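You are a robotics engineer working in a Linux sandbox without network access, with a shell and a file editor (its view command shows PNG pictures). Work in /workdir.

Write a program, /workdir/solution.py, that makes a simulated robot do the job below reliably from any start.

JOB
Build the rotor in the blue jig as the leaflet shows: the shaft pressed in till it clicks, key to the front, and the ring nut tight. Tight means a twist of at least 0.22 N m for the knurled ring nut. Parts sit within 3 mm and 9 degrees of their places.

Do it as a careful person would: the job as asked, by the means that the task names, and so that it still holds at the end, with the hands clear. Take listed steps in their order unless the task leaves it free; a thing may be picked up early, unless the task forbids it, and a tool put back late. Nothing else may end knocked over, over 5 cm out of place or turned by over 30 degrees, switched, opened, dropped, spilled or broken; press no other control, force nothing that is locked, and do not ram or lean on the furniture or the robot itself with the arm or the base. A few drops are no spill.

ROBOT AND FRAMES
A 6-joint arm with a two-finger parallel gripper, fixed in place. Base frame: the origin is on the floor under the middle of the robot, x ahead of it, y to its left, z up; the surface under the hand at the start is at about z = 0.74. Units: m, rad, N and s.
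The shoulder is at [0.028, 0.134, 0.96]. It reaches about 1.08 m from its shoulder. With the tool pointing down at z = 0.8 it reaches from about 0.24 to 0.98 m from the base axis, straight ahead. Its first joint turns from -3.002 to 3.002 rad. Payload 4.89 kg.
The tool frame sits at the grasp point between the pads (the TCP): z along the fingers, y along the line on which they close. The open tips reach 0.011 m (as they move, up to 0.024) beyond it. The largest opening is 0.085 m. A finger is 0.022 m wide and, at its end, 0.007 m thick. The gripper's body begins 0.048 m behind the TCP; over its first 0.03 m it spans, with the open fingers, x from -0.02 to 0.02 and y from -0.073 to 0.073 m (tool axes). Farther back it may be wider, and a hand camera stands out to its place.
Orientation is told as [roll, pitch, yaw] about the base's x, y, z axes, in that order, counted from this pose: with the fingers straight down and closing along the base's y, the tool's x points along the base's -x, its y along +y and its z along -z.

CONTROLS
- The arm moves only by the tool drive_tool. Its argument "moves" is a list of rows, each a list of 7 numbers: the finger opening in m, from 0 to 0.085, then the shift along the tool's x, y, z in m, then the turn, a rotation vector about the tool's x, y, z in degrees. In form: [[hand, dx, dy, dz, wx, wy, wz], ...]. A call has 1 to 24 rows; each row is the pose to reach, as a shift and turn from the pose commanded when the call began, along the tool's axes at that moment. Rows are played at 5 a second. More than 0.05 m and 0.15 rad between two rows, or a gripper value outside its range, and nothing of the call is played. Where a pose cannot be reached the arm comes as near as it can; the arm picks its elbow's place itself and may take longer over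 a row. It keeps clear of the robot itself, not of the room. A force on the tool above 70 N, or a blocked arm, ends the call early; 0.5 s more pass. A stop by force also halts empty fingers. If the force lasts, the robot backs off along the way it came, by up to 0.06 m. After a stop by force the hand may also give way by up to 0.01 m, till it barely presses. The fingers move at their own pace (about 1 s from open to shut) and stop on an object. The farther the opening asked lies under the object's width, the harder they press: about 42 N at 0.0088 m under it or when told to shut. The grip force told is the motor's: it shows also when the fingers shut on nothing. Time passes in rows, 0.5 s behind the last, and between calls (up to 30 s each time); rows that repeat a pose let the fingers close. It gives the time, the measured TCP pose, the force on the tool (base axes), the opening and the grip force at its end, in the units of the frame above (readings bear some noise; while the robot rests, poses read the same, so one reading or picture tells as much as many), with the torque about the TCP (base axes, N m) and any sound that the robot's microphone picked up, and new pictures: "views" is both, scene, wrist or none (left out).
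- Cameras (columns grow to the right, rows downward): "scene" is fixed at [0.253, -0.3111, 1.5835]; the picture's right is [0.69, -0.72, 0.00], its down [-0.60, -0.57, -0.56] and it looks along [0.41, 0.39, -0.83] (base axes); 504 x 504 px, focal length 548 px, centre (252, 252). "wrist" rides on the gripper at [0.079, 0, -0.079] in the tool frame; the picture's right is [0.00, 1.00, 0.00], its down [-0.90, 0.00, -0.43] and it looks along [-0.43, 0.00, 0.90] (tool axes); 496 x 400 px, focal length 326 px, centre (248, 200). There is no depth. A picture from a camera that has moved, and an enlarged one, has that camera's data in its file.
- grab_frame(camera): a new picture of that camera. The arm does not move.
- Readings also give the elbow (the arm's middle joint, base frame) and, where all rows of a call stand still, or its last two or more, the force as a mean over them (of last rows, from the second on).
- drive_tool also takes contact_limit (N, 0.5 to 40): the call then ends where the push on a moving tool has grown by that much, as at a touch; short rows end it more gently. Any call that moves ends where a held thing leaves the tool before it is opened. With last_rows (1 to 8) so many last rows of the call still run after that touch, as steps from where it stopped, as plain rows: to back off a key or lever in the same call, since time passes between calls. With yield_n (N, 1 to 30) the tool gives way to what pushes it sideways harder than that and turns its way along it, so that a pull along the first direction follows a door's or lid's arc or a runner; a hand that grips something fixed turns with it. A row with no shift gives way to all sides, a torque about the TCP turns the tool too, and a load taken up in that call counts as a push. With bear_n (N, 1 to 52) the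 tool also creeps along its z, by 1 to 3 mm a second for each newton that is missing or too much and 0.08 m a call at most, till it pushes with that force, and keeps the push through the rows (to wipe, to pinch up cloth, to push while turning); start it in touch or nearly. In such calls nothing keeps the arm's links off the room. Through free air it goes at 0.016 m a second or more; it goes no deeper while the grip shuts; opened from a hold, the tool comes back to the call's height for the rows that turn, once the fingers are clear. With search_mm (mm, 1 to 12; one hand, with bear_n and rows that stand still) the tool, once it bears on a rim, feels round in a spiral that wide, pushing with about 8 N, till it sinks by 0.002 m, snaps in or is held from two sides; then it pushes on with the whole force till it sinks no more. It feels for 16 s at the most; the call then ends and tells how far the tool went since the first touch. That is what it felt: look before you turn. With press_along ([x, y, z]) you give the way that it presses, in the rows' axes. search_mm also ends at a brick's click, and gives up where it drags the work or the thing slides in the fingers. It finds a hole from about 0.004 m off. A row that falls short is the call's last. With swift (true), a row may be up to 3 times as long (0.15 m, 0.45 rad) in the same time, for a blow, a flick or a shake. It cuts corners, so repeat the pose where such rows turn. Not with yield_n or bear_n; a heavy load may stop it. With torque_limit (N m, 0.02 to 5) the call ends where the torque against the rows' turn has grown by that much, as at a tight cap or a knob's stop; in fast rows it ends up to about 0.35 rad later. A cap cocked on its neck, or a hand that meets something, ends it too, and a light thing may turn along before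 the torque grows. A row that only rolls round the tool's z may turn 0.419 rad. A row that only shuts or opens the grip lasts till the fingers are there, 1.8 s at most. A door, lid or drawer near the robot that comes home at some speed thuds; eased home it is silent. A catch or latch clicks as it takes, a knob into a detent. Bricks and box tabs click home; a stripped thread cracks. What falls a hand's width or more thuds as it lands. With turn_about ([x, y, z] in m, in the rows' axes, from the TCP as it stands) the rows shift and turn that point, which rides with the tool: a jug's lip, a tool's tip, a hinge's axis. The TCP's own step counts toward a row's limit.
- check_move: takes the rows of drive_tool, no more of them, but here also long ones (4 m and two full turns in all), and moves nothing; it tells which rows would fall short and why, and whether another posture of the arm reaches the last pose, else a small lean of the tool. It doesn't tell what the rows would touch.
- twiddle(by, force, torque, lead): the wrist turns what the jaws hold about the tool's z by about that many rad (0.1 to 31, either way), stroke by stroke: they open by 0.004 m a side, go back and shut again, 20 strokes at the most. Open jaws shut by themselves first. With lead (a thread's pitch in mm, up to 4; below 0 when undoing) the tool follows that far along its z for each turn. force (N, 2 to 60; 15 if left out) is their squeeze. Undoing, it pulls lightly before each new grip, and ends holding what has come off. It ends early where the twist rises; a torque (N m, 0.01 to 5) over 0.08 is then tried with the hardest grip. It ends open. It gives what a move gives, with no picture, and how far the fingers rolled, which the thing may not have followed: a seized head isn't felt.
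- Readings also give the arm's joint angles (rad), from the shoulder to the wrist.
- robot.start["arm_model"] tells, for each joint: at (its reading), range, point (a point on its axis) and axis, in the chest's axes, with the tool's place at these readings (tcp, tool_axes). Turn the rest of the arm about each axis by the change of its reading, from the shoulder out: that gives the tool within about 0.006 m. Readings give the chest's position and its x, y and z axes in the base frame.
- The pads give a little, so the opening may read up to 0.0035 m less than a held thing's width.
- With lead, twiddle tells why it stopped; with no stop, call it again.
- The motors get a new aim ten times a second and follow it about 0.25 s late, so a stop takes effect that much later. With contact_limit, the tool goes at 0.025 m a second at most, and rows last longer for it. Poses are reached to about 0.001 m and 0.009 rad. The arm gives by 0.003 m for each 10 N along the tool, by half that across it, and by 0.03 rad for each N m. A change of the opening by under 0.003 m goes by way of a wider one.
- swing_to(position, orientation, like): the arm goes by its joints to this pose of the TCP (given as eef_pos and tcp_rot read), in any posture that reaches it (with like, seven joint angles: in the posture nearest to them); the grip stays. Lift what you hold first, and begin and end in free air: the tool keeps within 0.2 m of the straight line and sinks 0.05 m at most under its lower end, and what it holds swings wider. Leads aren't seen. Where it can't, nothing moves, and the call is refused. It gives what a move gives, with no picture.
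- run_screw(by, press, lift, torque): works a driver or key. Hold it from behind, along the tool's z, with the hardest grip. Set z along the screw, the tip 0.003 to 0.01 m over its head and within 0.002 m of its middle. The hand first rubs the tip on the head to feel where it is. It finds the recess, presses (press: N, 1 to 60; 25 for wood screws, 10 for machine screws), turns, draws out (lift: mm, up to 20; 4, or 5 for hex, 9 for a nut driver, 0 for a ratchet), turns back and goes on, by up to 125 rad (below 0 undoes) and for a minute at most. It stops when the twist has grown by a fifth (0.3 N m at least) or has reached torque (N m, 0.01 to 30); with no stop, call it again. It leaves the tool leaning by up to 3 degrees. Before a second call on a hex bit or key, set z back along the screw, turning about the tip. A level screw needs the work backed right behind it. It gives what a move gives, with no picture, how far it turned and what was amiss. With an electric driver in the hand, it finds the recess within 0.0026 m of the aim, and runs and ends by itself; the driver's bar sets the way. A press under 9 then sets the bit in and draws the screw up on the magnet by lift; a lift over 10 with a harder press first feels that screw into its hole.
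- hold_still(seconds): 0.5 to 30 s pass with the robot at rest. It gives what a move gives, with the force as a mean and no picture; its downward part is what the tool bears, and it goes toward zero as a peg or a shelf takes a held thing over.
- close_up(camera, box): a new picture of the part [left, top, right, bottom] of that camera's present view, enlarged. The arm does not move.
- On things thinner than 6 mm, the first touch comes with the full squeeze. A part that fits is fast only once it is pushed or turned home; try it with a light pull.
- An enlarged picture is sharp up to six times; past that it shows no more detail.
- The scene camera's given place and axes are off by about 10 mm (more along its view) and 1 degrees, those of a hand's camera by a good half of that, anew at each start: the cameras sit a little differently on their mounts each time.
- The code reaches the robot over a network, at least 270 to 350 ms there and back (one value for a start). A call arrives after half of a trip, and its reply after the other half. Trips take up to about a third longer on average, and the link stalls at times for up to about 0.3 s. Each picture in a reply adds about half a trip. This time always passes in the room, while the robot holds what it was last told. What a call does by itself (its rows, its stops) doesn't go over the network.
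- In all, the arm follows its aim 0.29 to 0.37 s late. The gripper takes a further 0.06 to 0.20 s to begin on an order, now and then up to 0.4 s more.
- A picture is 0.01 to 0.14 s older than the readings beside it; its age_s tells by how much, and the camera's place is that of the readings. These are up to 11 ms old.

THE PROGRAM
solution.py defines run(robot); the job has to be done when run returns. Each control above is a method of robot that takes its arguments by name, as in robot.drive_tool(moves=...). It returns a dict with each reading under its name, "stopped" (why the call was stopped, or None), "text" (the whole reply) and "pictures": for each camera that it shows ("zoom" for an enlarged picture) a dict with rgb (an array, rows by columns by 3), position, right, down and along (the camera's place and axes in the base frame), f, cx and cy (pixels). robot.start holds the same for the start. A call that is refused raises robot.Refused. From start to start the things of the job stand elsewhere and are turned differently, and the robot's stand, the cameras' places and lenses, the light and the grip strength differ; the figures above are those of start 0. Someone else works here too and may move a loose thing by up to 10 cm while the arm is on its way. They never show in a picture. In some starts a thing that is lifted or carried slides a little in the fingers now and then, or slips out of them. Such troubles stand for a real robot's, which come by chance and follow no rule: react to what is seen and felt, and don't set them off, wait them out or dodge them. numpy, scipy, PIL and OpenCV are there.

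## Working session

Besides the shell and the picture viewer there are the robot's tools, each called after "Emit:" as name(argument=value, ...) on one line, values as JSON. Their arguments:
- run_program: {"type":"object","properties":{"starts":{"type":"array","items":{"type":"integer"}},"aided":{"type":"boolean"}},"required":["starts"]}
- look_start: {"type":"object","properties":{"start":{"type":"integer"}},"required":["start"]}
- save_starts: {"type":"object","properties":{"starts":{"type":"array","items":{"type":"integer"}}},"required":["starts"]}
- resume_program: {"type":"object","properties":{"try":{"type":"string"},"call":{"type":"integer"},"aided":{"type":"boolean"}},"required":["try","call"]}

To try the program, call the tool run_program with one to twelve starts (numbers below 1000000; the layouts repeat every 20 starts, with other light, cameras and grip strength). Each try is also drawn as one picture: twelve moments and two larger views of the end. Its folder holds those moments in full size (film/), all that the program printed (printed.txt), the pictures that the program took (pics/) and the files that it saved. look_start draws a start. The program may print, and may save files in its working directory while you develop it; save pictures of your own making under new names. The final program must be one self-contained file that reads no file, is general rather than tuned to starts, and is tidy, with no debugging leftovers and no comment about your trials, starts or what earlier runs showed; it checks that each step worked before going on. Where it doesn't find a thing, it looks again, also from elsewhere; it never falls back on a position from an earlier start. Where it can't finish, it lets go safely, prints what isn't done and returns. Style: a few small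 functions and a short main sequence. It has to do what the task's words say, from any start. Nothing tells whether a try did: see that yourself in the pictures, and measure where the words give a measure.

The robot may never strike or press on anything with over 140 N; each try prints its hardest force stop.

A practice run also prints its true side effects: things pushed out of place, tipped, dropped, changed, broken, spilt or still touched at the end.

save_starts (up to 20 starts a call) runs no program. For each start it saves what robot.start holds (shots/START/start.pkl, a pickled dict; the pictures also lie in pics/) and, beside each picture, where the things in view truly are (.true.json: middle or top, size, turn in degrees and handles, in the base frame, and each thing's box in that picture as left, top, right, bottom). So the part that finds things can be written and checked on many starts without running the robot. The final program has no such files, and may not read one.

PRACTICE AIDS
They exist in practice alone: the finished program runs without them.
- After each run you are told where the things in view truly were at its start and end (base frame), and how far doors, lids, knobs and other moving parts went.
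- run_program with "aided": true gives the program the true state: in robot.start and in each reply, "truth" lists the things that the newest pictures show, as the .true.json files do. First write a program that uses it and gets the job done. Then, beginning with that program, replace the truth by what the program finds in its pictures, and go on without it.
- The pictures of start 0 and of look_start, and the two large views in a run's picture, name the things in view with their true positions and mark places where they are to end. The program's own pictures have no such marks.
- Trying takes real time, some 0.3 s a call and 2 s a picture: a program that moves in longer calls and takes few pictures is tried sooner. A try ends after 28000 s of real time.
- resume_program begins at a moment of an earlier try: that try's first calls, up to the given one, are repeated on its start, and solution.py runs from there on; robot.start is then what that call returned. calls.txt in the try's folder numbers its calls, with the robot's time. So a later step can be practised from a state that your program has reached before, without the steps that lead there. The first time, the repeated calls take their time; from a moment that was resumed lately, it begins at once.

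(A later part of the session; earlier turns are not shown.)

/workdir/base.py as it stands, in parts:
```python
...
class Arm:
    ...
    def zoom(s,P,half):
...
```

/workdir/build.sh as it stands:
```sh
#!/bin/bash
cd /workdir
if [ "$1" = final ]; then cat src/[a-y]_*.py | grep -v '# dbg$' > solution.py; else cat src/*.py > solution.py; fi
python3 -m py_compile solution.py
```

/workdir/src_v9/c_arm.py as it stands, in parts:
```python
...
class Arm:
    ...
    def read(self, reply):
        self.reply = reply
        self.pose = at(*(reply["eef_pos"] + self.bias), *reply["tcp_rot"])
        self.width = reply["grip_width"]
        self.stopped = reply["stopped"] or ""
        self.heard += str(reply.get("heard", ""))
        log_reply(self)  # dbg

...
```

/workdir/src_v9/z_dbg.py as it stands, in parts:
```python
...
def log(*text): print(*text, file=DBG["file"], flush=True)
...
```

Emit:
run_program(starts=[67,80,93,19,9,30,38,34], aided=true)

```text
start 67: the program ran to its end; ended at 741 s after 303 calls; force stops 0; side effects: none; picture: runs/038_start67/film.png
truly, at the start (base frame, m): end ring middle [0.65, 0.192, 0.744], turned -59.0 degrees; lamination pack middle [0.71, 0.354, 0.749], turned -134.0 degrees; lamination pack middle [0.801, -0.013, 0.749], turned 78.0 degrees; end ring middle [0.587, -0.113, 0.744], turned 156.0 degrees; magnet block middle [0.74, -0.157, 0.761], turned -90.0 degrees; magnet block middle [0.74, -0.202, 0.761], turned -90.0 degrees; magnet block middle [0.74, -0.247, 0.761], turned -90.0 degrees; magnet block middle [0.74, -0.292, 0.761], turned -90.0 degrees; ball bearing middle [0.512, -0.159, 0.744], turned 134.0 degrees; rotor shaft middle [0.76, 0.16, 0.803], turned -50.0 degrees; knurled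 ring nut middle [0.619, -0.276, 0.746], turned 52.0 degrees
truly, at the end (base frame, m): end ring middle [0.68, -0.01, 0.832], turned -92.0 degrees; lamination pack middle [0.68, -0.01, 0.819], turned -92.0 degrees; lamination pack middle [0.68, -0.01, 0.801], turned -91.0 degrees; end ring middle [0.68, -0.01, 0.788], turned -94.0 degrees; magnet block middle [0.74, -0.157, 0.761], turned -90.0 degrees; magnet block middle [0.74, -0.202, 0.761], turned -90.0 degrees; magnet block middle [0.74, -0.247, 0.761], turned -90.0 degrees; magnet block middle [0.74, -0.292, 0.761], turned -90.0 degrees; ball bearing middle [0.512, -0.159, 0.744], turned 134.0 degrees; rotor shaft middle [0.68, -0.01, 0.814], turned -90.0 degrees; knurled ring nut middle [0.68, -0.01, 0.843], turned 43.0 degrees; leaflet middle [0.993, 0.045, 0.873], turned -86.0 degrees

start 80: the program ran to its end; ended at 666 s after 253 calls; force stops 0; side effects: none; picture: runs/038_start80/film.png
truly, at the start (base frame, m): end ring middle [0.645, 0.215, 0.744], turned -46.0 degrees; lamination pack middle [0.555, 0.045, 0.749], turned -112.0 degrees; lamination pack middle [0.601, 0.34, 0.749], turned 101.0 degrees; end ring middle [0.594, -0.064, 0.744], turned 15.0 degrees; magnet block middle [0.74, -0.108, 0.761], turned -90.0 degrees; magnet block middle [0.74, -0.153, 0.761], turned -90.0 degrees; magnet block middle [0.74, -0.198, 0.761], turned -90.0 degrees; magnet block middle [0.74, -0.243, 0.761], turned -90.0 degrees; ball bearing middle [0.659, -0.254, 0.744], turned 132.0 degrees; rotor shaft middle [0.76, 0.21, 0.803], turned -50.0 degrees; knurled ring nut middle [0.512, -0.181, 0.746], turned 84.0 degrees
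truly, at the end (base frame, m): end ring middle [0.68, 0.04, 0.788], turned -92.0 degrees; lamination pack middle [0.68, 0.04, 0.801], turned -91.0 degrees; lamination pack middle [0.68, 0.04, 0.819], turned -92.0 degrees; end ring middle [0.68, 0.04, 0.832], turned -91.0 degrees; magnet block middle [0.74, -0.108, 0.761], turned -90.0 degrees; magnet block middle [0.74, -0.153, 0.761], turned -90.0 degrees; magnet block middle [0.74, -0.198, 0.761], turned -90.0 degrees; magnet block middle [0.74, -0.243, 0.761], turned -90.0 degrees; ball bearing middle [0.659, -0.254, 0.744], turned 132.0 degrees; rotor shaft middle [0.68, 0.04, 0.814], turned -90.0 degrees; knurled ring nut middle [0.68, 0.04, 0.843], turned 75.0 degrees; leaflet middle [0.982, 0.122, 0.873], turned -90.0 degrees

start 93: the program ran to its end; ended at 710 s after 262 calls; force stops 0; side effects: none; picture: runs/038_start93/film.png
truly, at the start (base frame, m): end ring middle [0.496, 0.107, 0.744], turned 2.0 degrees; lamination pack middle [0.565, -0.037, 0.749], turned 111.0 degrees; lamination pack middle [0.869, 0.311, 0.749], turned 27.0 degrees; end ring middle [0.542, -0.149, 0.744], turned 50.0 degrees; magnet block middle [0.74, -0.108, 0.761], turned -90.0 degrees; magnet block middle [0.74, -0.153, 0.761], turned -90.0 degrees; magnet block middle [0.74, -0.198, 0.761], turned -90.0 degrees; magnet block middle [0.74, -0.243, 0.761], turned -90.0 degrees; ball bearing middle [0.551, -0.247, 0.744], turned 102.0 degrees; rotor shaft middle [0.76, 0.21, 0.803], turned -50.0 degrees; knurled ring nut middle [0.68, -0.087, 0.746], turned 100.0 degrees
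truly, at the end (base frame, m): end ring middle [0.68, 0.04, 0.788], turned -91.0 degrees; lamination pack middle [0.68, 0.04, 0.801], turned -91.0 degrees; lamination pack middle [0.68, 0.04, 0.819], turned -92.0 degrees; end ring middle [0.68, 0.04, 0.832], turned -92.0 degrees; magnet block middle [0.74, -0.108, 0.761], turned -90.0 degrees; magnet block middle [0.74, -0.153, 0.761], turned -90.0 degrees; magnet block middle [0.74, -0.198, 0.761], turned -90.0 degrees; magnet block middle [0.74, -0.243, 0.761], turned -90.0 degrees; ball bearing middle [0.551, -0.247, 0.744], turned 102.0 degrees; rotor shaft middle [0.68, 0.04, 0.814], turned -90.0 degrees; knurled ring nut middle [0.68, 0.04, 0.843], turned -72.0 degrees; leaflet middle [0.971, -0.086, 0.873], turned -93.0 degrees

start 19: the program ran to its end; ended at 828 s after 303 calls; force stops 0; side effects: none; picture: runs/038_start19/film.png
truly, at the start (base frame, m): end ring middle [0.55, 0.039, 0.744], turned -39.0 degrees; lamination pack middle [0.432, 0.076, 0.749], turned 23.0 degrees; lamination pack middle [0.624, 0.173, 0.749], turned 178.0 degrees; end ring middle [0.445, -0.159, 0.744], turned 0.0 degrees; magnet block middle [0.64, -0.257, 0.761], turned -90.0 degrees; magnet block middle [0.64, -0.302, 0.761], turned -90.0 degrees; magnet block middle [0.64, -0.347, 0.761], turned -90.0 degrees; magnet block middle [0.64, -0.392, 0.761], turned -90.0 degrees; ball bearing middle [0.474, -0.232, 0.744], turned 139.0 degrees; rotor shaft middle [0.66, 0.06, 0.803], turned -50.0 degrees; knurled ring nut middle [0.537, -0.339, 0.746], turned 97.0 degrees
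truly, at the end (base frame, m): end ring middle [0.58, -0.11, 0.832], turned -91.0 degrees; lamination pack middle [0.58, -0.11, 0.801], turned -91.0 degrees; lamination pack middle [0.58, -0.11, 0.819], turned -90.0 degrees; end ring middle [0.58, -0.11, 0.788], turned -90.0 degrees; magnet block middle [0.64, -0.257, 0.761], turned -90.0 degrees; magnet block middle [0.64, -0.302, 0.761], turned -90.0 degrees; magnet block middle [0.64, -0.347, 0.761], turned -90.0 degrees; magnet block middle [0.64, -0.392, 0.761], turned -90.0 degrees; ball bearing middle [0.474, -0.232, 0.744], turned 139.0 degrees; rotor shaft middle [0.58, -0.11, 0.814], turned -90.0 degrees; knurled ring nut middle [0.58, -0.11, 0.843], turned 90.0 degrees; leaflet middle [0.843, -0.05, 0.873], turned -97.0 degrees

start 9: the program ran to its end; ended at 768 s after 276 calls; force stops 0; side effects: none; picture: runs/038_start9/film.png
truly, at the start (base frame, m): end ring middle [0.611, 0.18, 0.744], turned -46.0 degrees; lamination pack middle [0.441, -0.082, 0.749], turned -160.0 degrees; lamination pack middle [0.851, 0.327, 0.749], turned 175.0 degrees; end ring middle [0.48, 0.034, 0.744], turned 175.0 degrees; magnet block middle [0.69, -0.158, 0.761], turned -90.0 degrees; magnet block middle [0.69, -0.203, 0.761], turned -90.0 degrees; magnet block middle [0.69, -0.248, 0.761], turned -90.0 degrees; magnet block middle [0.69, -0.293, 0.761], turned -90.0 degrees; ball bearing middle [0.573, -0.115, 0.744], turned 41.0 degrees; rotor shaft middle [0.71, 0.16, 0.803], turned -50.0 degrees; knurled ring nut middle [0.614, -0.248, 0.746], turned 129.0 degrees
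truly, at the end (base frame, m): end ring middle [0.63, -0.01, 0.832], turned -91.0 degrees; lamination pack middle [0.63, -0.01, 0.801], turned -91.0 degrees; lamination pack middle [0.63, -0.01, 0.819], turned -91.0 degrees; end ring middle [0.63, -0.01, 0.788], turned -91.0 degrees; magnet block middle [0.69, -0.158, 0.761], turned -90.0 degrees; magnet block middle [0.69, -0.203, 0.761], turned -90.0 degrees; magnet block middle [0.69, -0.248, 0.761], turned -90.0 degrees; magnet block middle [0.69, -0.293, 0.761], turned -90.0 degrees; ball bearing middle [0.573, -0.115, 0.744], turned 41.0 degrees; rotor shaft middle [0.63, -0.01, 0.814], turned -90.0 degrees; knurled ring nut middle [0.63, -0.01, 0.843], turned 119.0 degrees; leaflet middle [0.91, 0.033, 0.873], turned -93.0 degrees

start 30: the program ran to its end; ended at 1113 s after 356 calls; force stops 0; side effects: none; picture: runs/038_start30/film.png
truly, at the start (base frame, m): end ring middle [0.682, 0.244, 0.744], turned 146.0 degrees; lamination pack middle [0.589, 0.214, 0.749], turned -166.0 degrees; lamination pack middle [0.687, 0.469, 0.749], turned -150.0 degrees; end ring middle [0.642, -0.013, 0.744], turned 53.0 degrees; magnet block middle [0.79, -0.058, 0.761], turned -90.0 degrees; magnet block middle [0.79, -0.103, 0.761], turned -90.0 degrees; magnet block middle [0.79, -0.148, 0.761], turned -90.0 degrees; magnet block middle [0.79, -0.193, 0.761], turned -90.0 degrees; ball bearing middle [0.857, -0.317, 0.744], turned -75.0 degrees; rotor shaft middle [0.81, 0.26, 0.803], turned -50.0 degrees; knurled ring nut middle [0.582, -0.138, 0.746], turned 59.0 degrees; leaflet middle [0.981, 0.028, 0.873], turned -85.0 degrees
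truly, at the end (base frame, m): end ring middle [0.73, 0.09, 0.832], turned -91.0 degrees; lamination pack middle [0.73, 0.09, 0.801], turned -91.0 degrees; lamination pack middle [0.73, 0.09, 0.819], turned -90.0 degrees; end ring middle [0.73, 0.09, 0.788], turned -90.0 degrees; magnet block middle [0.79, -0.058, 0.761], turned -90.0 degrees; magnet block middle [0.79, -0.103, 0.761], turned -90.0 degrees; magnet block middle [0.79, -0.148, 0.761], turned -90.0 degrees; magnet block middle [0.79, -0.193, 0.761], turned -90.0 degrees; ball bearing middle [0.857, -0.317, 0.744], turned -75.0 degrees; rotor shaft middle [0.73, 0.09, 0.814], turned -90.0 degrees; knurled ring nut middle [0.73, 0.09, 0.843], turned 49.0 degrees; leaflet middle [0.985, 0.029, 0.873], turned -86.0 degrees

start 38: the program ran to its end; ended at 725 s after 289 calls; force stops 0; side effects: none; picture: runs/038_start38/film.png
truly, at the start (base frame, m): end ring middle [0.537, 0.178, 0.744], turned -79.0 degrees; lamination pack middle [0.528, 0.411, 0.749], turned -7.0 degrees; lamination pack middle [0.483, 0.038, 0.749], turned 98.0 degrees; end ring middle [0.586, -0.104, 0.744], turned 88.0 degrees; magnet block middle [0.69, -0.107, 0.761], turned -90.0 degrees; magnet block middle [0.69, -0.152, 0.761], turned -90.0 degrees; magnet block middle [0.69, -0.197, 0.761], turned -90.0 degrees; magnet block middle [0.69, -0.242, 0.761], turned -90.0 degrees; ball bearing middle [0.763, -0.118, 0.744], turned 15.0 degrees; rotor shaft middle [0.71, 0.21, 0.803], turned -50.0 degrees; knurled ring nut middle [0.532, -0.22, 0.746], turned 77.0 degrees
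truly, at the end (base frame, m): end ring middle [0.63, 0.04, 0.832], turned -91.0 degrees; lamination pack middle [0.63, 0.04, 0.819], turned -91.0 degrees; lamination pack middle [0.63, 0.04, 0.801], turned -90.0 degrees; end ring middle [0.63, 0.04, 0.788], turned -93.0 degrees; magnet block middle [0.69, -0.107, 0.761], turned -90.0 degrees; magnet block middle [0.69, -0.152, 0.761], turned -90.0 degrees; magnet block middle [0.69, -0.197, 0.761], turned -90.0 degrees; magnet block middle [0.69, -0.242, 0.761], turned -90.0 degrees; ball bearing middle [0.763, -0.118, 0.744], turned 15.0 degrees; rotor shaft middle [0.63, 0.04, 0.814], turned -90.0 degrees; knurled ring nut middle [0.63, 0.04, 0.843], turned 66.0 degrees; leaflet middle [0.94, -0.028, 0.873], turned -85.0 degrees

start 34: the program ran to its end; ended at 862 s after 287 calls; force stops 0; side effects: none; picture: runs/038_start34/film.png
truly, at the start (base frame, m): end ring middle [0.56, 0.025, 0.744], turned 37.0 degrees; lamination pack middle [0.736, 0.313, 0.749], turned 146.0 degrees; lamination pack middle [0.739, 0.166, 0.749], turned 80.0 degrees; end ring middle [0.65, -0.147, 0.744], turned -124.0 degrees; magnet block middle [0.79, -0.157, 0.761], turned -90.0 degrees; magnet block middle [0.79, -0.202, 0.761], turned -90.0 degrees; magnet block middle [0.79, -0.247, 0.761], turned -90.0 degrees; magnet block middle [0.79, -0.292, 0.761], turned -90.0 degrees; ball bearing middle [0.681, -0.41, 0.744], turned -138.0 degrees; rotor shaft middle [0.81, 0.16, 0.803], turned -50.0 degrees; knurled ring nut middle [0.668, -0.247, 0.746], turned -96.0 degrees
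truly, at the end (base frame, m): end ring middle [0.73, -0.01, 0.832], turned -92.0 degrees; lamination pack middle [0.73, -0.01, 0.819], turned -92.0 degrees; lamination pack middle [0.73, -0.01, 0.801], turned -91.0 degrees; end ring middle [0.73, -0.01, 0.788], turned -91.0 degrees; magnet block middle [0.79, -0.157, 0.761], turned -90.0 degrees; magnet block middle [0.79, -0.202, 0.761], turned -90.0 degrees; magnet block middle [0.79, -0.247, 0.761], turned -90.0 degrees; magnet block middle [0.79, -0.292, 0.761], turned -90.0 degrees; ball bearing middle [0.681, -0.41, 0.744], turned -138.0 degrees; rotor shaft middle [0.73, -0.01, 0.814], turned -90.0 degrees; knurled ring nut middle [0.73, -0.01, 0.843], turned -109.0 degrees; leaflet middle [1.014, -0.127, 0.873], turned -97.0 degrees
```

```bash
cd /workdir && python3 - <<'EOF'
import glob,re
import numpy as np
for f in sorted(glob.glob('runs/038_start*/log.txt')):
    t=open(f).read()
    end=float(re.search(r'SEAT end \[(\S+)\]',t).group(1))
    pts=[(float(a),(float(b)-end+180)%360-180) for a,b in re.findall(r'^SEAT (\S+) \[(\S+)\]',t,re.M) if a!='end']
    w=' '.join(b[0]+c for a,b,c in re.findall(r'^wring (\{.*?\}) (\w+) (\S+)',t,re.M))
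    print(f.split('/')[1],'end',end,w)
    print('    ',' '.join(f'{d:.0f}:{m:.2f}' for m,d in pts if d<40)[:330])
EOF
```

```text
038_start19 end 75.0 F-0.03 F0.02 T-0.12 T-0.13 F0.14 F0.1 F0.1 F0.16 F0.19 F0.18
     38:0.00 34:0.04 30:0.02 26:0.01 22:0.13 19:0.13 17:0.14 15:0.21
038_start30 end 33.0 F0.02 F0.03 T-0.12 T-0.21 F0.25 F0.22 F0.21 F0.2 F0.18 F0.22
     39:0.03 35:0.07 31:0.05 27:0.04 23:0.11 20:0.18 18:0.19 16:0.23
038_start34 end -122.0 F0.03 F0.01 T-0.24 T-0.16 F0.16 F0.18 F0.23 F0.2 F0.28 F0.2
     37:0.01 33:0.05 29:0.05 25:0.10 21:0.14 18:0.19 16:0.16 15:0.19 14:0.17 14:0.15 13:0.20
038_start38 end 53.0 F-0.02 F0.04 T-0.07 T-0.12 F0.27 F0.22 F0.2 F0.2 F0.17 F0.06
     37:0.02 33:-0.03 29:0.03 25:0.09 21:0.10 18:0.14 15:0.17 13:0.19 13:0.16 13:0.14 13:0.21
038_start67 end 32.0 F0.06 F0.04 T-0.12 T-0.16 F0.14 F0.09 F0.16 F0.17 F0.19 F0.14
     -174:0.03 -178:0.02 38:0.05 34:0.03 30:0.04 26:0.06 22:0.11 18:0.13 15:0.18 13:0.13 13:0.10 13:0.15 12:0.17 12:0.19 12:0.07 12:0.13 12:0.12 11:0.15 11:0.14 11:0.12 11:0.19 11:0.16
038_start80 end 61.0 F0.04 F0.01 T-0.04 T-0.21 F0.11 F0.19 F0.17 F0.19 F0.23 F0.18
     36:0.03 33:0.06 28:0.03 25:0.04 21:0.10 18:0.14 16:0.15 14:0.20
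038_start9 end 103.0 F0.03 F0.02 T-0.08 T-0.23 F0.13 F0.16 F0.24 F0.21 F0.27 F0.21
     36:0.05 32:0.04 29:0.07 25:0.10 21:0.12 18:0.15 16:0.26
038_start93 end -81.0 F0.07 F0.02 T-0.16 T-0.06 F0.17 F0.12 F0.16 F0.15 F0.19 F0.13
     37:0.05 33:0.00 29:0.00 25:0.04 22:0.08 18:0.12 16:0.14 14:0.17 12:0.18 11:0.14 11:0.09 11:0.19 11:0.17 10:0.14 10:0.17 10:0.19 10:0.18 9:0.12 9:0.14 9:0.18 9:0.21
```

```bash
cd /workdir && ./build.sh final && wc -l solution.py && grep -nE "dbg|log\(|log_|open\(|pickle|truth|DBG|fmt\(" solution.py; awk 'length>120' solution.py | wc -l; python3 -m pyflakes solution.py 2>&1 | head; grep -nE "^\s*#|  # " solution.py; tail -32 solution.py; md5sum solution.py; cp solution.py /tmp/final_v9.py
```

```text
1226 solution.py
279:    plan = cv2.GaussianBlur(np.log(view.toned(part.tone).plan(middle, cells, cell) + 20), (0, 0), 1.0)
392:    red, green, blue = np.log(plan + 8).transpose(2, 0, 1)
0
python3.13: No module named pyflakes
40:# ---------------------------------------------------------------- geometry
107:# ---------------------------------------------------------------- the parts (edge models in mm)
159:# grip: how far the finger tips go below its top; period: the turn after which it fits again;
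160:# frame: depth of the middle and radius of a close picture; slop: how far its real edges stray from the model;
161:# tipped: the turn that sets it upright if it lies otherwise
190:# a fallen shaft rests on its collar and either its tip or its key
218:# ---------------------------------------------------------------- pictures and edge fitting
359:# ---------------------------------------------------------------- what lies on the table
443:# ---------------------------------------------------------------- the arm
568:# ---------------------------------------------------------------- the table and the jig
574:# distance, yaw and pitch of the hand camera, and the jig's place in its picture
668:# ---------------------------------------------------------------- taking hold and setting down
709:# ---------------------------------------------------------------- setting a fallen part upright
761:# ---------------------------------------------------------------- finding the parts
941:# ---------------------------------------------------------------- picking and carrying
988:# ---------------------------------------------------------------- feeding a part onto its seat
1080:# ---------------------------------------------------------------- the steps and their checks
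            return
        if done:
            break
        cell.survey()
    raise Unfinished("a magnet does not sit in its slot")


def withdraw(arm):
    """Set down whatever is still held and take the open hand well clear."""
    with suppress(Slipped, arm.robot.Refused):
        if arm.taken_at is not None:
            set_down(arm, arm.taken_at)
    arm.taken_at = None
    arm.grip(arm.width + PLAY)
    arm.travel(raised(arm.pose, TRAVEL + 0.1), TRAVEL + 0.1, OPEN)


def run(robot):
    cell = Cell(robot)
    steps = [("find the jig", calibrate), ("shaft", fit_shaft), ("lower end ring", stack, RING),
             ("lower pack", stack_pack), ("upper pack", stack_pack),
             *[(f"magnet {k + 1}", fit_magnet, slot) for k, slot in enumerate(SLOTS)],
             ("upper end ring", stack, RING), ("ring nut", stack, NUT), ("ball bearing", stack, BEARING)]
    try:
        while steps:
            _, step, *arguments = steps[0]
            step(cell, *arguments)
            steps.pop(0)
        print("The rotor is built.")
    except Exception as problem:
        print(f"Stopped: {problem}. Not done: {', '.join(step[0] for step in steps)}.")
    withdraw(cell.arm)
a7b2c1ec339d690fdd304f10fb8396cd  solution.py
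```

```bash
cd /workdir && python3 - <<'EOF'
import ast,collections
t=ast.parse(open('solution.py').read())
loads=collections.Counter(n.id for n in ast.walk(t) if isinstance(n,ast.Name) and isinstance(n.ctx,ast.Load))
attrs=collections.Counter(n.attr for n in ast.walk(t) if isinstance(n,ast.Attribute) and isinstance(n.ctx,ast.Load))
for n in ast.walk(t):
    if isinstance(n,(ast.FunctionDef,ast.ClassDef)) and not loads[n.name] and not attrs[n.name] and not n.name.startswith('__'): print('unused def',n.name)
    if isinstance(n,(ast.Import,ast.ImportFrom)):
        for a in n.names:
            if not loads[(a.asname or a.name)]: print('unused import',a.name)
for n in t.body:
    if isinstance(n,ast.Assign):
        for x in ast.walk(n):
            if isinstance(x,ast.Name) and isinstance(x.ctx,ast.Store) and not loads[x.id]: print('unused const',x.id)
for f in ast.walk(t):
    if isinstance(f,ast.FunctionDef):
        st={x.id for x in ast.walk(f) if isinstance(x,ast.Name) and isinstance(x.ctx,ast.Store)}|{a.arg for a in f.args.args}
        ld={x.id for x in ast.walk(f) if isinstance(x,ast.Name) and isinstance(x.ctx,ast.Load)}
        u=st-ld-{'_','self'}
        if u: print(f.name,u)
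EOF
```

```text
unused def run
```

Emit:
run_program(starts=[105,106,107,108,109,110,111,112,113,114,115,116])

```text
start 105: the program ran to its end; ended at 731 s after 268 calls; force stops 0; side effects: none; picture: runs/039_start105/film.png
truly, at the start (base frame, m): end ring middle [0.49, -0.066, 0.744], turned -75.0 degrees; lamination pack middle [0.741, -0.067, 0.749], turned -88.0 degrees; lamination pack middle [0.601, 0.187, 0.749], turned 12.0 degrees; end ring middle [0.539, -0.266, 0.744], turned 152.0 degrees; magnet block middle [0.69, -0.257, 0.761], turned -90.0 degrees; magnet block middle [0.69, -0.302, 0.761], turned -90.0 degrees; magnet block middle [0.69, -0.347, 0.761], turned -90.0 degrees; magnet block middle [0.69, -0.392, 0.761], turned -90.0 degrees; ball bearing middle [0.762, -0.377, 0.744], turned -118.0 degrees; rotor shaft middle [0.71, 0.06, 0.803], turned -50.0 degrees; knurled ring nut middle [0.634, -0.248, 0.746], turned 87.0 degrees; leaflet middle [0.935, 0.004, 0.873], turned -84.0 degrees
truly, at the end (base frame, m): end ring middle [0.63, -0.11, 0.788], turned -93.0 degrees; lamination pack middle [0.63, -0.11, 0.801], turned -91.0 degrees; lamination pack middle [0.63, -0.11, 0.819], turned -91.0 degrees; end ring middle [0.63, -0.11, 0.832], turned -91.0 degrees; ball bearing middle [0.63, -0.11, 0.853], turned -118.0 degrees; rotor shaft middle [0.63, -0.11, 0.814], turned -90.0 degrees; knurled ring nut middle [0.63, -0.11, 0.842], turned 64.0 degrees; leaflet middle [0.935, 0.004, 0.873], turned -84.0 degrees
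The rotor is built.

start 106: the program ran to its end; ended at 682 s after 256 calls; force stops 0; side effects: none; picture: runs/039_start106/film.png
truly, at the start (base frame, m): end ring middle [0.585, 0.071, 0.744], turned -154.0 degrees; lamination pack middle [0.461, 0.159, 0.749], turned -4.0 degrees; lamination pack middle [0.631, 0.29, 0.749], turned 25.0 degrees; end ring middle [0.499, -0.028, 0.744], turned 87.0 degrees; magnet block middle [0.69, -0.207, 0.761], turned -90.0 degrees; magnet block middle [0.69, -0.252, 0.761], turned -90.0 degrees; magnet block middle [0.69, -0.297, 0.761], turned -90.0 degrees; magnet block middle [0.69, -0.342, 0.761], turned -90.0 degrees; ball bearing middle [0.572, -0.351, 0.744], turned -20.0 degrees; rotor shaft middle [0.71, 0.11, 0.803], turned -50.0 degrees; knurled ring nut middle [0.505, -0.16, 0.746], turned 24.0 degrees
truly, at the end (base frame, m): end ring middle [0.63, -0.06, 0.832], turned -90.0 degrees; lamination pack middle [0.63, -0.06, 0.801], turned -89.0 degrees; lamination pack middle [0.63, -0.06, 0.819], turned -90.0 degrees; end ring middle [0.63, -0.06, 0.788], turned -91.0 degrees; ball bearing middle [0.63, -0.06, 0.853], turned -20.0 degrees; rotor shaft middle [0.63, -0.06, 0.814], turned -90.0 degrees; knurled ring nut middle [0.63, -0.06, 0.842], turned -6.0 degrees; leaflet middle [0.851, -0.145, 0.873], turned -93.0 degrees
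The rotor is built.

start 107: the program ran to its end; ended at 680 s after 253 calls; force stops 0; side effects: none; picture: runs/039_start107/film.png
truly, at the start (base frame, m): end ring middle [0.65, 0.192, 0.744], turned -59.0 degrees; lamination pack middle [0.71, 0.354, 0.749], turned -134.0 degrees; lamination pack middle [0.801, -0.013, 0.749], turned 78.0 degrees; end ring middle [0.587, -0.113, 0.744], turned 156.0 degrees; magnet block middle [0.74, -0.157, 0.761], turned -90.0 degrees; magnet block middle [0.74, -0.202, 0.761], turned -90.0 degrees; magnet block middle [0.74, -0.247, 0.761], turned -90.0 degrees; magnet block middle [0.74, -0.292, 0.761], turned -90.0 degrees; ball bearing middle [0.512, -0.159, 0.744], turned 134.0 degrees; rotor shaft middle [0.76, 0.16, 0.803], turned -50.0 degrees; knurled ring nut middle [0.619, -0.276, 0.746], turned 52.0 degrees
truly, at the end (base frame, m): end ring middle [0.68, -0.01, 0.832], turned -90.0 degrees; lamination pack middle [0.68, -0.01, 0.819], turned -90.0 degrees; lamination pack middle [0.68, -0.01, 0.801], turned -89.0 degrees; end ring middle [0.68, -0.01, 0.788], turned -92.0 degrees; ball bearing middle [0.68, -0.01, 0.853], turned 135.0 degrees; rotor shaft middle [0.68, -0.01, 0.814], turned -90.0 degrees; knurled ring nut middle [0.68, -0.01, 0.842], turned 30.0 degrees; leaflet middle [0.993, 0.045, 0.873], turned -86.0 degrees
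The rotor is built.

start 108: the program ran to its end; ended at 692 s after 247 calls; force stops 0; side effects: none; picture: runs/039_start108/film.png
truly, at the start (base frame, m): end ring middle [0.521, 0.301, 0.744], turned -98.0 degrees; lamination pack middle [0.411, 0.025, 0.749], turned -5.0 degrees; lamination pack middle [0.687, 0.419, 0.749], turned 140.0 degrees; end ring middle [0.543, -0.051, 0.744], turned -19.0 degrees; magnet block middle [0.64, -0.058, 0.761], turned -90.0 degrees; magnet block middle [0.64, -0.103, 0.761], turned -90.0 degrees; magnet block middle [0.64, -0.148, 0.761], turned -90.0 degrees; magnet block middle [0.64, -0.193, 0.761], turned -90.0 degrees; ball bearing middle [0.744, -0.17, 0.744], turned 4.0 degrees; rotor shaft middle [0.66, 0.26, 0.803], turned -50.0 degrees; knurled ring nut middle [0.411, -0.046, 0.746], turned 61.0 degrees
truly, at the end (base frame, m): end ring middle [0.58, 0.09, 0.832], turned -91.0 degrees; lamination pack middle [0.58, 0.09, 0.801], turned -90.0 degrees; lamination pack middle [0.58, 0.09, 0.819], turned -91.0 degrees; end ring middle [0.58, 0.09, 0.788], turned -89.0 degrees; ball bearing middle [0.58, 0.09, 0.853], turned 5.0 degrees; rotor shaft middle [0.58, 0.09, 0.814], turned -90.0 degrees; knurled ring nut middle [0.58, 0.09, 0.842], turned 35.0 degrees; leaflet middle [0.857, 0.133, 0.873], turned -103.0 degrees
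The rotor is built.

start 109: the program ran to its end; ended at 868 s after 337 calls; force stops 0; side effects: none; picture: runs/039_start109/film.png
truly, at the start (base frame, m): end ring middle [0.611, 0.18, 0.744], turned -46.0 degrees; lamination pack middle [0.441, -0.082, 0.749], turned -160.0 degrees; lamination pack middle [0.851, 0.328, 0.749], turned 175.0 degrees; end ring middle [0.48, 0.035, 0.744], turned 175.0 degrees; magnet block middle [0.69, -0.157, 0.761], turned -90.0 degrees; magnet block middle [0.69, -0.202, 0.761], turned -90.0 degrees; magnet block middle [0.69, -0.247, 0.761], turned -90.0 degrees; magnet block middle [0.69, -0.292, 0.761], turned -90.0 degrees; ball bearing middle [0.573, -0.115, 0.744], turned 41.0 degrees; rotor shaft middle [0.71, 0.16, 0.803], turned -50.0 degrees; knurled ring nut middle [0.614, -0.248, 0.746], turned 129.0 degrees; leaflet middle [0.91, 0.033, 0.873], turned -93.0 degrees
truly, at the end (base frame, m): end ring middle [0.63, -0.01, 0.832], turned -91.0 degrees; lamination pack middle [0.63, -0.01, 0.801], turned -92.0 degrees; lamination pack middle [0.63, -0.01, 0.819], turned -91.0 degrees; end ring middle [0.63, -0.01, 0.788], turned -91.0 degrees; ball bearing middle [0.63, -0.01, 0.853], turned 37.0 degrees; rotor shaft middle [0.63, -0.01, 0.814], turned -90.0 degrees; knurled ring nut middle [0.63, -0.01, 0.842], turned 98.0 degrees; leaflet middle [0.91, 0.033, 0.873], turned -93.0 degrees
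The rotor is built.

start 110: the program ran to its end; ended at 1002 s after 334 calls; force stops 0; side effects: none; picture: runs/039_start110/film.png
truly, at the start (base frame, m): end ring middle [0.682, 0.244, 0.744], turned 146.0 degrees; lamination pack middle [0.589, 0.214, 0.749], turned -166.0 degrees; lamination pack middle [0.687, 0.469, 0.749], turned -150.0 degrees; end ring middle [0.642, -0.013, 0.744], turned 53.0 degrees; magnet block middle [0.79, -0.058, 0.761], turned -90.0 degrees; magnet block middle [0.79, -0.103, 0.761], turned -90.0 degrees; magnet block middle [0.79, -0.148, 0.761], turned -90.0 degrees; magnet block middle [0.79, -0.193, 0.761], turned -90.0 degrees; ball bearing middle [0.857, -0.317, 0.744], turned -75.0 degrees; rotor shaft middle [0.81, 0.26, 0.803], turned -50.0 degrees; knurled ring nut middle [0.582, -0.138, 0.746], turned 59.0 degrees
truly, at the end (base frame, m): end ring middle [0.73, 0.09, 0.832], turned -92.0 degrees; lamination pack middle [0.73, 0.09, 0.801], turned -91.0 degrees; lamination pack middle [0.73, 0.09, 0.819], turned -91.0 degrees; end ring middle [0.73, 0.09, 0.788], turned -91.0 degrees; ball bearing middle [0.73, 0.09, 0.853], turned -76.0 degrees; rotor shaft middle [0.73, 0.09, 0.814], turned -91.0 degrees; knurled ring nut middle [0.73, 0.09, 0.842], turned 35.0 degrees; leaflet middle [0.981, 0.028, 0.873], turned -85.0 degrees
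The rotor is built.

start 111: the program ran to its end; ended at 630 s after 240 calls; force stops 0; side effects: none; picture: runs/039_start111/film.png
truly, at the start (base frame, m): end ring middle [0.651, 0.159, 0.744], turned -92.0 degrees; lamination pack middle [0.518, 0.048, 0.749], turned -68.0 degrees; lamination pack middle [0.524, 0.306, 0.749], turned -54.0 degrees; end ring middle [0.569, -0.155, 0.744], turned -134.0 degrees; magnet block middle [0.74, -0.158, 0.761], turned -90.0 degrees; magnet block middle [0.74, -0.203, 0.761], turned -90.0 degrees; magnet block middle [0.74, -0.248, 0.761], turned -90.0 degrees; magnet block middle [0.74, -0.293, 0.761], turned -90.0 degrees; ball bearing middle [0.753, -0.459, 0.744], turned 15.0 degrees; rotor shaft middle [0.76, 0.16, 0.803], turned -50.0 degrees; knurled ring nut middle [0.667, -0.191, 0.746], turned 45.0 degrees
truly, at the end (base frame, m): end ring middle [0.68, -0.01, 0.788], turned -91.0 degrees; lamination pack middle [0.68, -0.01, 0.801], turned -91.0 degrees; lamination pack middle [0.68, -0.01, 0.819], turned -91.0 degrees; end ring middle [0.68, -0.01, 0.832], turned -90.0 degrees; ball bearing middle [0.68, -0.01, 0.853], turned 15.0 degrees; rotor shaft middle [0.68, -0.01, 0.814], turned -90.0 degrees; knurled ring nut middle [0.68, -0.01, 0.842], turned 17.0 degrees; leaflet middle [0.996, 0.096, 0.873], turned -87.0 degrees
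The rotor is built.

start 112: the program ran to its end; ended at 725 s after 284 calls; force stops 0; side effects: none; picture: runs/039_start112/film.png
truly, at the start (base frame, m): end ring middle [0.405, 0.06, 0.744], turned 0.0 degrees; lamination pack middle [0.702, -0.14, 0.749], turned -162.0 degrees; lamination pack middle [0.715, 0.182, 0.749], turned -18.0 degrees; end ring middle [0.415, -0.172, 0.744], turned -53.0 degrees; magnet block middle [0.64, -0.258, 0.761], turned -90.0 degrees; magnet block middle [0.64, -0.303, 0.761], turned -90.0 degrees; magnet block middle [0.64, -0.348, 0.761], turned -90.0 degrees; magnet block middle [0.64, -0.393, 0.761], turned -90.0 degrees; ball bearing middle [0.434, -0.471, 0.744], turned -82.0 degrees; rotor shaft middle [0.66, 0.06, 0.803], turned -50.0 degrees; knurled ring nut middle [0.384, -0.336, 0.746], turned 147.0 degrees
truly, at the end (base frame, m): end ring middle [0.58, -0.11, 0.832], turned -92.0 degrees; lamination pack middle [0.58, -0.11, 0.801], turned -91.0 degrees; lamination pack middle [0.58, -0.11, 0.819], turned -92.0 degrees; end ring middle [0.58, -0.11, 0.788], turned -91.0 degrees; ball bearing middle [0.58, -0.11, 0.853], turned -82.0 degrees; rotor shaft middle [0.58, -0.11, 0.814], turned -90.0 degrees; knurled ring nut middle [0.58, -0.11, 0.842], turned 120.0 degrees; leaflet middle [0.87, -0.14, 0.873], turned -86.0 degrees
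The rotor is built.

start 113: the program ran to its end; ended at 742 s after 270 calls; force stops 0; side effects: none; picture: runs/039_start113/film.png
truly, at the start (base frame, m): end ring middle [0.496, 0.107, 0.744], turned 2.0 degrees; lamination pack middle [0.565, -0.037, 0.749], turned 111.0 degrees; lamination pack middle [0.869, 0.312, 0.749], turned 27.0 degrees; end ring middle [0.542, -0.148, 0.744], turned 50.0 degrees; magnet block middle [0.74, -0.107, 0.761], turned -90.0 degrees; magnet block middle [0.74, -0.152, 0.761], turned -90.0 degrees; magnet block middle [0.74, -0.197, 0.761], turned -90.0 degrees; magnet block middle [0.74, -0.242, 0.761], turned -90.0 degrees; ball bearing middle [0.552, -0.247, 0.744], turned 102.0 degrees; rotor shaft middle [0.76, 0.21, 0.803], turned -50.0 degrees; knurled ring nut middle [0.68, -0.086, 0.746], turned 100.0 degrees
truly, at the end (base frame, m): end ring middle [0.68, 0.04, 0.788], turned -89.0 degrees; lamination pack middle [0.68, 0.04, 0.801], turned -91.0 degrees; lamination pack middle [0.68, 0.04, 0.819], turned -91.0 degrees; end ring middle [0.68, 0.04, 0.832], turned -91.0 degrees; ball bearing middle [0.68, 0.04, 0.853], turned 102.0 degrees; rotor shaft middle [0.68, 0.04, 0.814], turned -90.0 degrees; knurled ring nut middle [0.68, 0.04, 0.842], turned 79.0 degrees; leaflet middle [0.971, -0.085, 0.873], turned -93.0 degrees
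The rotor is built.

start 114: the program ran to its end; ended at 1354 s after 461 calls; force stops 0; side effects: none; picture: runs/039_start114/film.png
truly, at the start (base frame, m): end ring middle [0.56, 0.025, 0.744], turned 37.0 degrees; lamination pack middle [0.736, 0.313, 0.749], turned 146.0 degrees; lamination pack middle [0.739, 0.166, 0.749], turned 80.0 degrees; end ring middle [0.65, -0.147, 0.744], turned -124.0 degrees; magnet block middle [0.79, -0.157, 0.761], turned -90.0 degrees; magnet block middle [0.79, -0.202, 0.761], turned -90.0 degrees; magnet block middle [0.79, -0.247, 0.761], turned -90.0 degrees; magnet block middle [0.79, -0.292, 0.761], turned -90.0 degrees; ball bearing middle [0.681, -0.41, 0.744], turned -138.0 degrees; rotor shaft middle [0.81, 0.16, 0.803], turned -50.0 degrees; knurled ring nut middle [0.668, -0.247, 0.746], turned -96.0 degrees
truly, at the end (base frame, m): end ring middle [0.73, -0.01, 0.832], turned -90.0 degrees; lamination pack middle [0.73, -0.009, 0.819], turned -89.0 degrees; lamination pack middle [0.73, -0.01, 0.801], turned -88.0 degrees; end ring middle [0.73, -0.01, 0.788], turned -90.0 degrees; ball bearing middle [0.73, -0.01, 0.853], turned 171.0 degrees; rotor shaft middle [0.73, -0.01, 0.814], turned -91.0 degrees; knurled ring nut middle [0.73, -0.01, 0.842], turned -121.0 degrees; leaflet middle [1.014, -0.127, 0.873], turned -97.0 degrees
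The rotor is built.

start 115: the program ran to its end; ended at 1040 s after 333 calls; force stops 0; side effects: none; picture: runs/039_start115/film.png
truly, at the start (base frame, m): end ring middle [0.611, 0.111, 0.744], turned -7.0 degrees; lamination pack middle [0.763, 0.312, 0.749], turned 5.0 degrees; lamination pack middle [0.559, 0.282, 0.749], turned -11.0 degrees; end ring middle [0.705, -0.128, 0.744], turned 40.0 degrees; magnet block middle [0.79, -0.107, 0.761], turned -90.0 degrees; magnet block middle [0.79, -0.152, 0.761], turned -90.0 degrees; magnet block middle [0.79, -0.197, 0.761], turned -90.0 degrees; magnet block middle [0.79, -0.242, 0.761], turned -90.0 degrees; ball bearing middle [0.615, -0.197, 0.744], turned -93.0 degrees; rotor shaft middle [0.81, 0.21, 0.803], turned -50.0 degrees; knurled ring nut middle [0.606, -0.138, 0.746], turned 83.0 degrees
truly, at the end (base frame, m): end ring middle [0.73, 0.04, 0.788], turned -92.0 degrees; lamination pack middle [0.73, 0.04, 0.801], turned -92.0 degrees; lamination pack middle [0.73, 0.04, 0.819], turned -93.0 degrees; end ring middle [0.73, 0.04, 0.832], turned -91.0 degrees; ball bearing middle [0.73, 0.041, 0.853], turned -92.0 degrees; rotor shaft middle [0.73, 0.04, 0.814], turned -90.0 degrees; knurled ring nut middle [0.73, 0.04, 0.842], turned 52.0 degrees; leaflet middle [1.01, 0.076, 0.873], turned -100.0 degrees
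The rotor is built.

start 116: the program ran to its end; ended at 755 s after 281 calls; force stops 0; side effects: none; picture: runs/039_start116/film.png
truly, at the start (base frame, m): end ring middle [0.545, 0.064, 0.744], turned 20.0 degrees; lamination pack middle [0.589, 0.318, 0.749], turned 17.0 degrees; lamination pack middle [0.526, 0.196, 0.749], turned -88.0 degrees; end ring middle [0.61, -0.101, 0.744], turned -27.0 degrees; magnet block middle [0.74, -0.108, 0.761], turned -90.0 degrees; magnet block middle [0.74, -0.153, 0.761], turned -90.0 degrees; magnet block middle [0.74, -0.198, 0.761], turned -90.0 degrees; magnet block middle [0.74, -0.243, 0.761], turned -90.0 degrees; ball bearing middle [0.499, -0.168, 0.744], turned -115.0 degrees; rotor shaft middle [0.76, 0.21, 0.803], turned -50.0 degrees; knurled ring nut middle [0.607, -0.181, 0.746], turned 160.0 degrees
truly, at the end (base frame, m): end ring middle [0.68, 0.04, 0.788], turned -90.0 degrees; lamination pack middle [0.68, 0.04, 0.819], turned -90.0 degrees; lamination pack middle [0.68, 0.04, 0.801], turned -89.0 degrees; end ring middle [0.68, 0.04, 0.832], turned -90.0 degrees; ball bearing middle [0.68, 0.04, 0.853], turned -114.0 degrees; rotor shaft middle [0.68, 0.04, 0.814], turned -90.0 degrees; knurled ring nut middle [0.68, 0.04, 0.842], turned 137.0 degrees; leaflet middle [0.981, 0.038, 0.873], turned -87.0 degrees
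The rotor is built.
```

```bash
cd /workdir; md5sum solution.py runs/039_start1{05,16}/solution.py; ls runs/039_start105/pics | tail -30 | tr '\n' ' '; echo; ls runs/039_start105/film | tr '\n' ' '; echo; cat runs/039_start105/pics/$(ls runs/039_start105/pics | grep json | tail -1) | cut -c1-600; for d in runs/039_start*; do echo $d $(wc -l < $d/calls.txt) $(grep -c grab_frame $d/calls.txt) $(grep -c twiddle $d/calls.txt) $(ls $d/pics | grep -c png); done
```

```text
a7b2c1ec339d690fdd304f10fb8396cd  solution.py
a7b2c1ec339d690fdd304f10fb8396cd  runs/039_start105/solution.py
a7b2c1ec339d690fdd304f10fb8396cd  runs/039_start116/solution.py
190_zoom.json 190_zoom.png 193_zoom.json 193_zoom.png 195_zoom.json 195_zoom.png 200_zoom.json 200_zoom.png 205_zoom.json 205_zoom.png 207_zoom.json 207_zoom.png 210_zoom.json 210_zoom.png 212_zoom.json 212_zoom.png 216_zoom.json 216_zoom.png 289_zoom.json 289_zoom.png 291_zoom.json 291_zoom.png 293_zoom.json 293_zoom.png 295_zoom.json 295_zoom.png 299_zoom.json 299_zoom.png 308_zoom.json 308_zoom.png 
00_0s.png 01_32s.png 02_61s.png 03_84s.png 04_110s.png 05_147s.png 06_192s.png 07_241s.png 08_303s.png 09_386s.png 10_610s.png 11_731s.png 
{"position": [0.5531, -0.1094, 0.9923], "right": [-0.0028, 1.0, -0.0006], "down": [0.904, 0.0028, 0.4277], "along": [0.4277, 0.0007, -0.904], "f": 953.2, "cx": 226.1, "cy": 73.0, "age_s": 0.123}
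runs/039_start105 268 3 3 63
runs/039_start106 256 9 3 69
runs/039_start107 253 3 3 67
runs/039_start108 247 6 3 66
runs/039_start109 337 15 3 87
runs/039_start110 334 9 3 83
runs/039_start111 240 3 3 64
runs/039_start112 284 3 3 63
runs/039_start113 270 3 3 63
runs/039_start114 461 24 3 128
runs/039_start115 333 9 3 85
runs/039_start116 281 12 3 78
```

```bash
cd /workdir && cat > t93.py <<'EOF'
import glob, json, re, sys
import numpy as np
from PIL import Image, ImageDraw
JIG={105:(.63,-.11),106:(.63,-.06),107:(.68,-.01),108:(.58,.09),109:(.63,-.01),110:(.73,.09),111:(.68,-.01),112:(.58,-.11),113:(.68,.04),114:(.73,-.01),115:(.73,.04),116:(.68,.04)}
W,H=155,125
sheet=Image.new('RGB',(W*8+10,H*6))
for n,(s,(x,y)) in enumerate(JIG.items()):
    best={}
    for f in sorted(glob.glob(f'runs/039_start{s}/pics/*zoom.json')):
        c=json.load(open(f)); A=np.array([c['right'],c['down'],c['along']]).T
        im=Image.open(f[:-4]+'png')
        for k,(a,b) in enumerate([(1,1),(1,-1),(-1,1),(-1,-1)]):
            q=(np.array([x+a*.0148,y+b*.0148,.828])-c['position'])@A
            u=q[:2]/q[2]*c['f']+(c['cx'],c['cy'])
            span=im.size[1]/2/c['f']*q[2]
            if np.hypot(*(u-np.array(im.size)/2))/c['f']*q[2]<0.012 and 0.014<span<0.035 and c['position'][2]>0.985:
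                d=np.hypot(*(u-np.array(im.size)/2))
                best[k]=(f,im)
    print(s,[best[k][0].split('/')[-1][:3] for k in sorted(best)])
    for k,(f,im) in best.items():
        p=((n%2)*(4*W+10)+k*W,(n//2)*H)
        sheet.paste(im.convert('RGB').resize((W,H),Image.LANCZOS),p)
        ImageDraw.Draw(sheet).text((p[0]+2,p[1]+2),f"{s}/{f.split('/')[-1][:3]}",fill=(255,255,0))
sheet.save('v/slots_final.png')
EOF
python3 t93.py
```

```text
105 ['140', '156', '173', '188']
106 ['139', '159', '177', '191']
107 ['134', '156', '177', '192']
108 ['144', '160', '175', '191']
109 []
110 ['172', '190', '208', '226']
111 ['137', '157', '174', '188']
112 ['133', '153', '169', '185']
113 ['130', '146', '165', '181']
114 []
115 ['175', '193', '207', '222']
116 ['157', '176', '191', '208']
```

```bash
cd /workdir && sed -i 's/\*q\[2\]<0.012 and 0.014<span<0.035 and c\[.position.\]\[2\]>0.985/*q[2]<0.015 and 0.014<span<0.026 and c["position"][2]>0.97/' t93.py && python3 t93.py; python3 - <<'EOF'
import glob,json
for s in 109,114:
    print(s,[(f.split('/')[-1][:3],round(json.load(open(f))['position'][2],3),round(json.load(open(f))['f'])) for f in sorted(glob.glob(f'/workdir/runs/039_start{s}/pics/*zoom.json')) if json.load(open(f))['f']>1500][:30])
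EOF
```

```text
105 ['140', '156', '173', '188']
106 ['139', '159', '177', '191']
107 ['134', '156', '177', '192']
108 ['144', '160', '175', '191']
109 ['207']
110 ['172', '190', '208', '226']
111 ['137', '157', '174', '188']
112 ['133', '153', '169', '185']
113 ['130', '146', '165', '181']
114 ['164', '186', '204', '453']
115 ['175', '193', '207', '222']
116 ['157', '176', '191', '208']
109 [('153', 0.993, 1949), ('171', 0.994, 1951), ('190', 0.995, 1951), ('207', 0.992, 1951), ('366', 0.996, 1573), ('368', 0.994, 1572)]
114 [('164', 0.994, 1975), ('181', 0.995, 1949), ('186', 0.995, 1949), ('204', 0.994, 1951), ('215', 0.995, 1975), ('243', 0.994, 1949), ('331', 0.995, 1557), ('333', 0.993, 1536), ('335', 0.996, 1555), ('337', 0.992, 1528), ('364', 0.991, 1528), ('366', 0.995, 1536), ('369', 0.993, 1536), ('371', 0.994, 1536), ('379', 0.993, 1536), ('381', 0.994, 1542), ('390', 0.994, 1528), ('392', 0.995, 1542), ('400', 0.994, 1536), ('402', 0.994, 1542), ('412', 0.994, 1542), ('414', 0.994, 1536), ('422', 0.993, 1542), ('424', 0.993, 1528), ('432', 0.995, 1555), ('435', 0.993, 1536), ('443', 0.994, 1542), ('445', 0.995, 1555), ('453', 0.993, 1536), ('455', 0.994, 1536)]
```

```bash
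cd /workdir && cat > t93.py <<'EOF'
import glob, json
from PIL import Image, ImageDraw
W,H=124,100
sheet=Image.new('RGB',(W*12+10,H*6))
for n,s in enumerate(range(105,117)):
    fs=[f for f in sorted(glob.glob(f'runs/039_start{s}/pics/*zoom.json')) if json.load(open(f))['position'][2]>0.985]
    top=max(json.load(open(f))['f'] for f in fs)
    fs=[f for f in fs if json.load(open(f))['f']>0.93*top]
    print(s,[f.split('/')[-1][:3] for f in fs])
    for k,f in enumerate(fs[-6:]):
        p=((n%2)*(6*W+10)+k*W,(n//2)*H)
        sheet.paste(Image.open(f[:-4]+'png').convert('RGB').resize((W,H),Image.LANCZOS),p)
        ImageDraw.Draw(sheet).text((p[0]+2,p[1]+2),f"{s}/{f.split('/')[-1][:3]}",fill=(255,255,0))
sheet.save('v/slots_final.png')
EOF
python3 t93.py
```

```text
105 ['140', '156', '173', '188']
106 ['139', '159', '177', '191']
107 ['128', '134', '150', '156', '171', '177', '192']
108 ['144', '160', '175', '191']
109 ['153', '171', '190', '207']
110 ['172', '190', '208', '226']
111 ['137', '157', '174', '188']
112 ['133', '153', '169', '185']
113 ['130', '146', '165', '181']
114 ['164', '181', '186', '204', '215', '243']
115 ['175', '193', '207', '222']
116 ['157', '176', '191', '208']
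```

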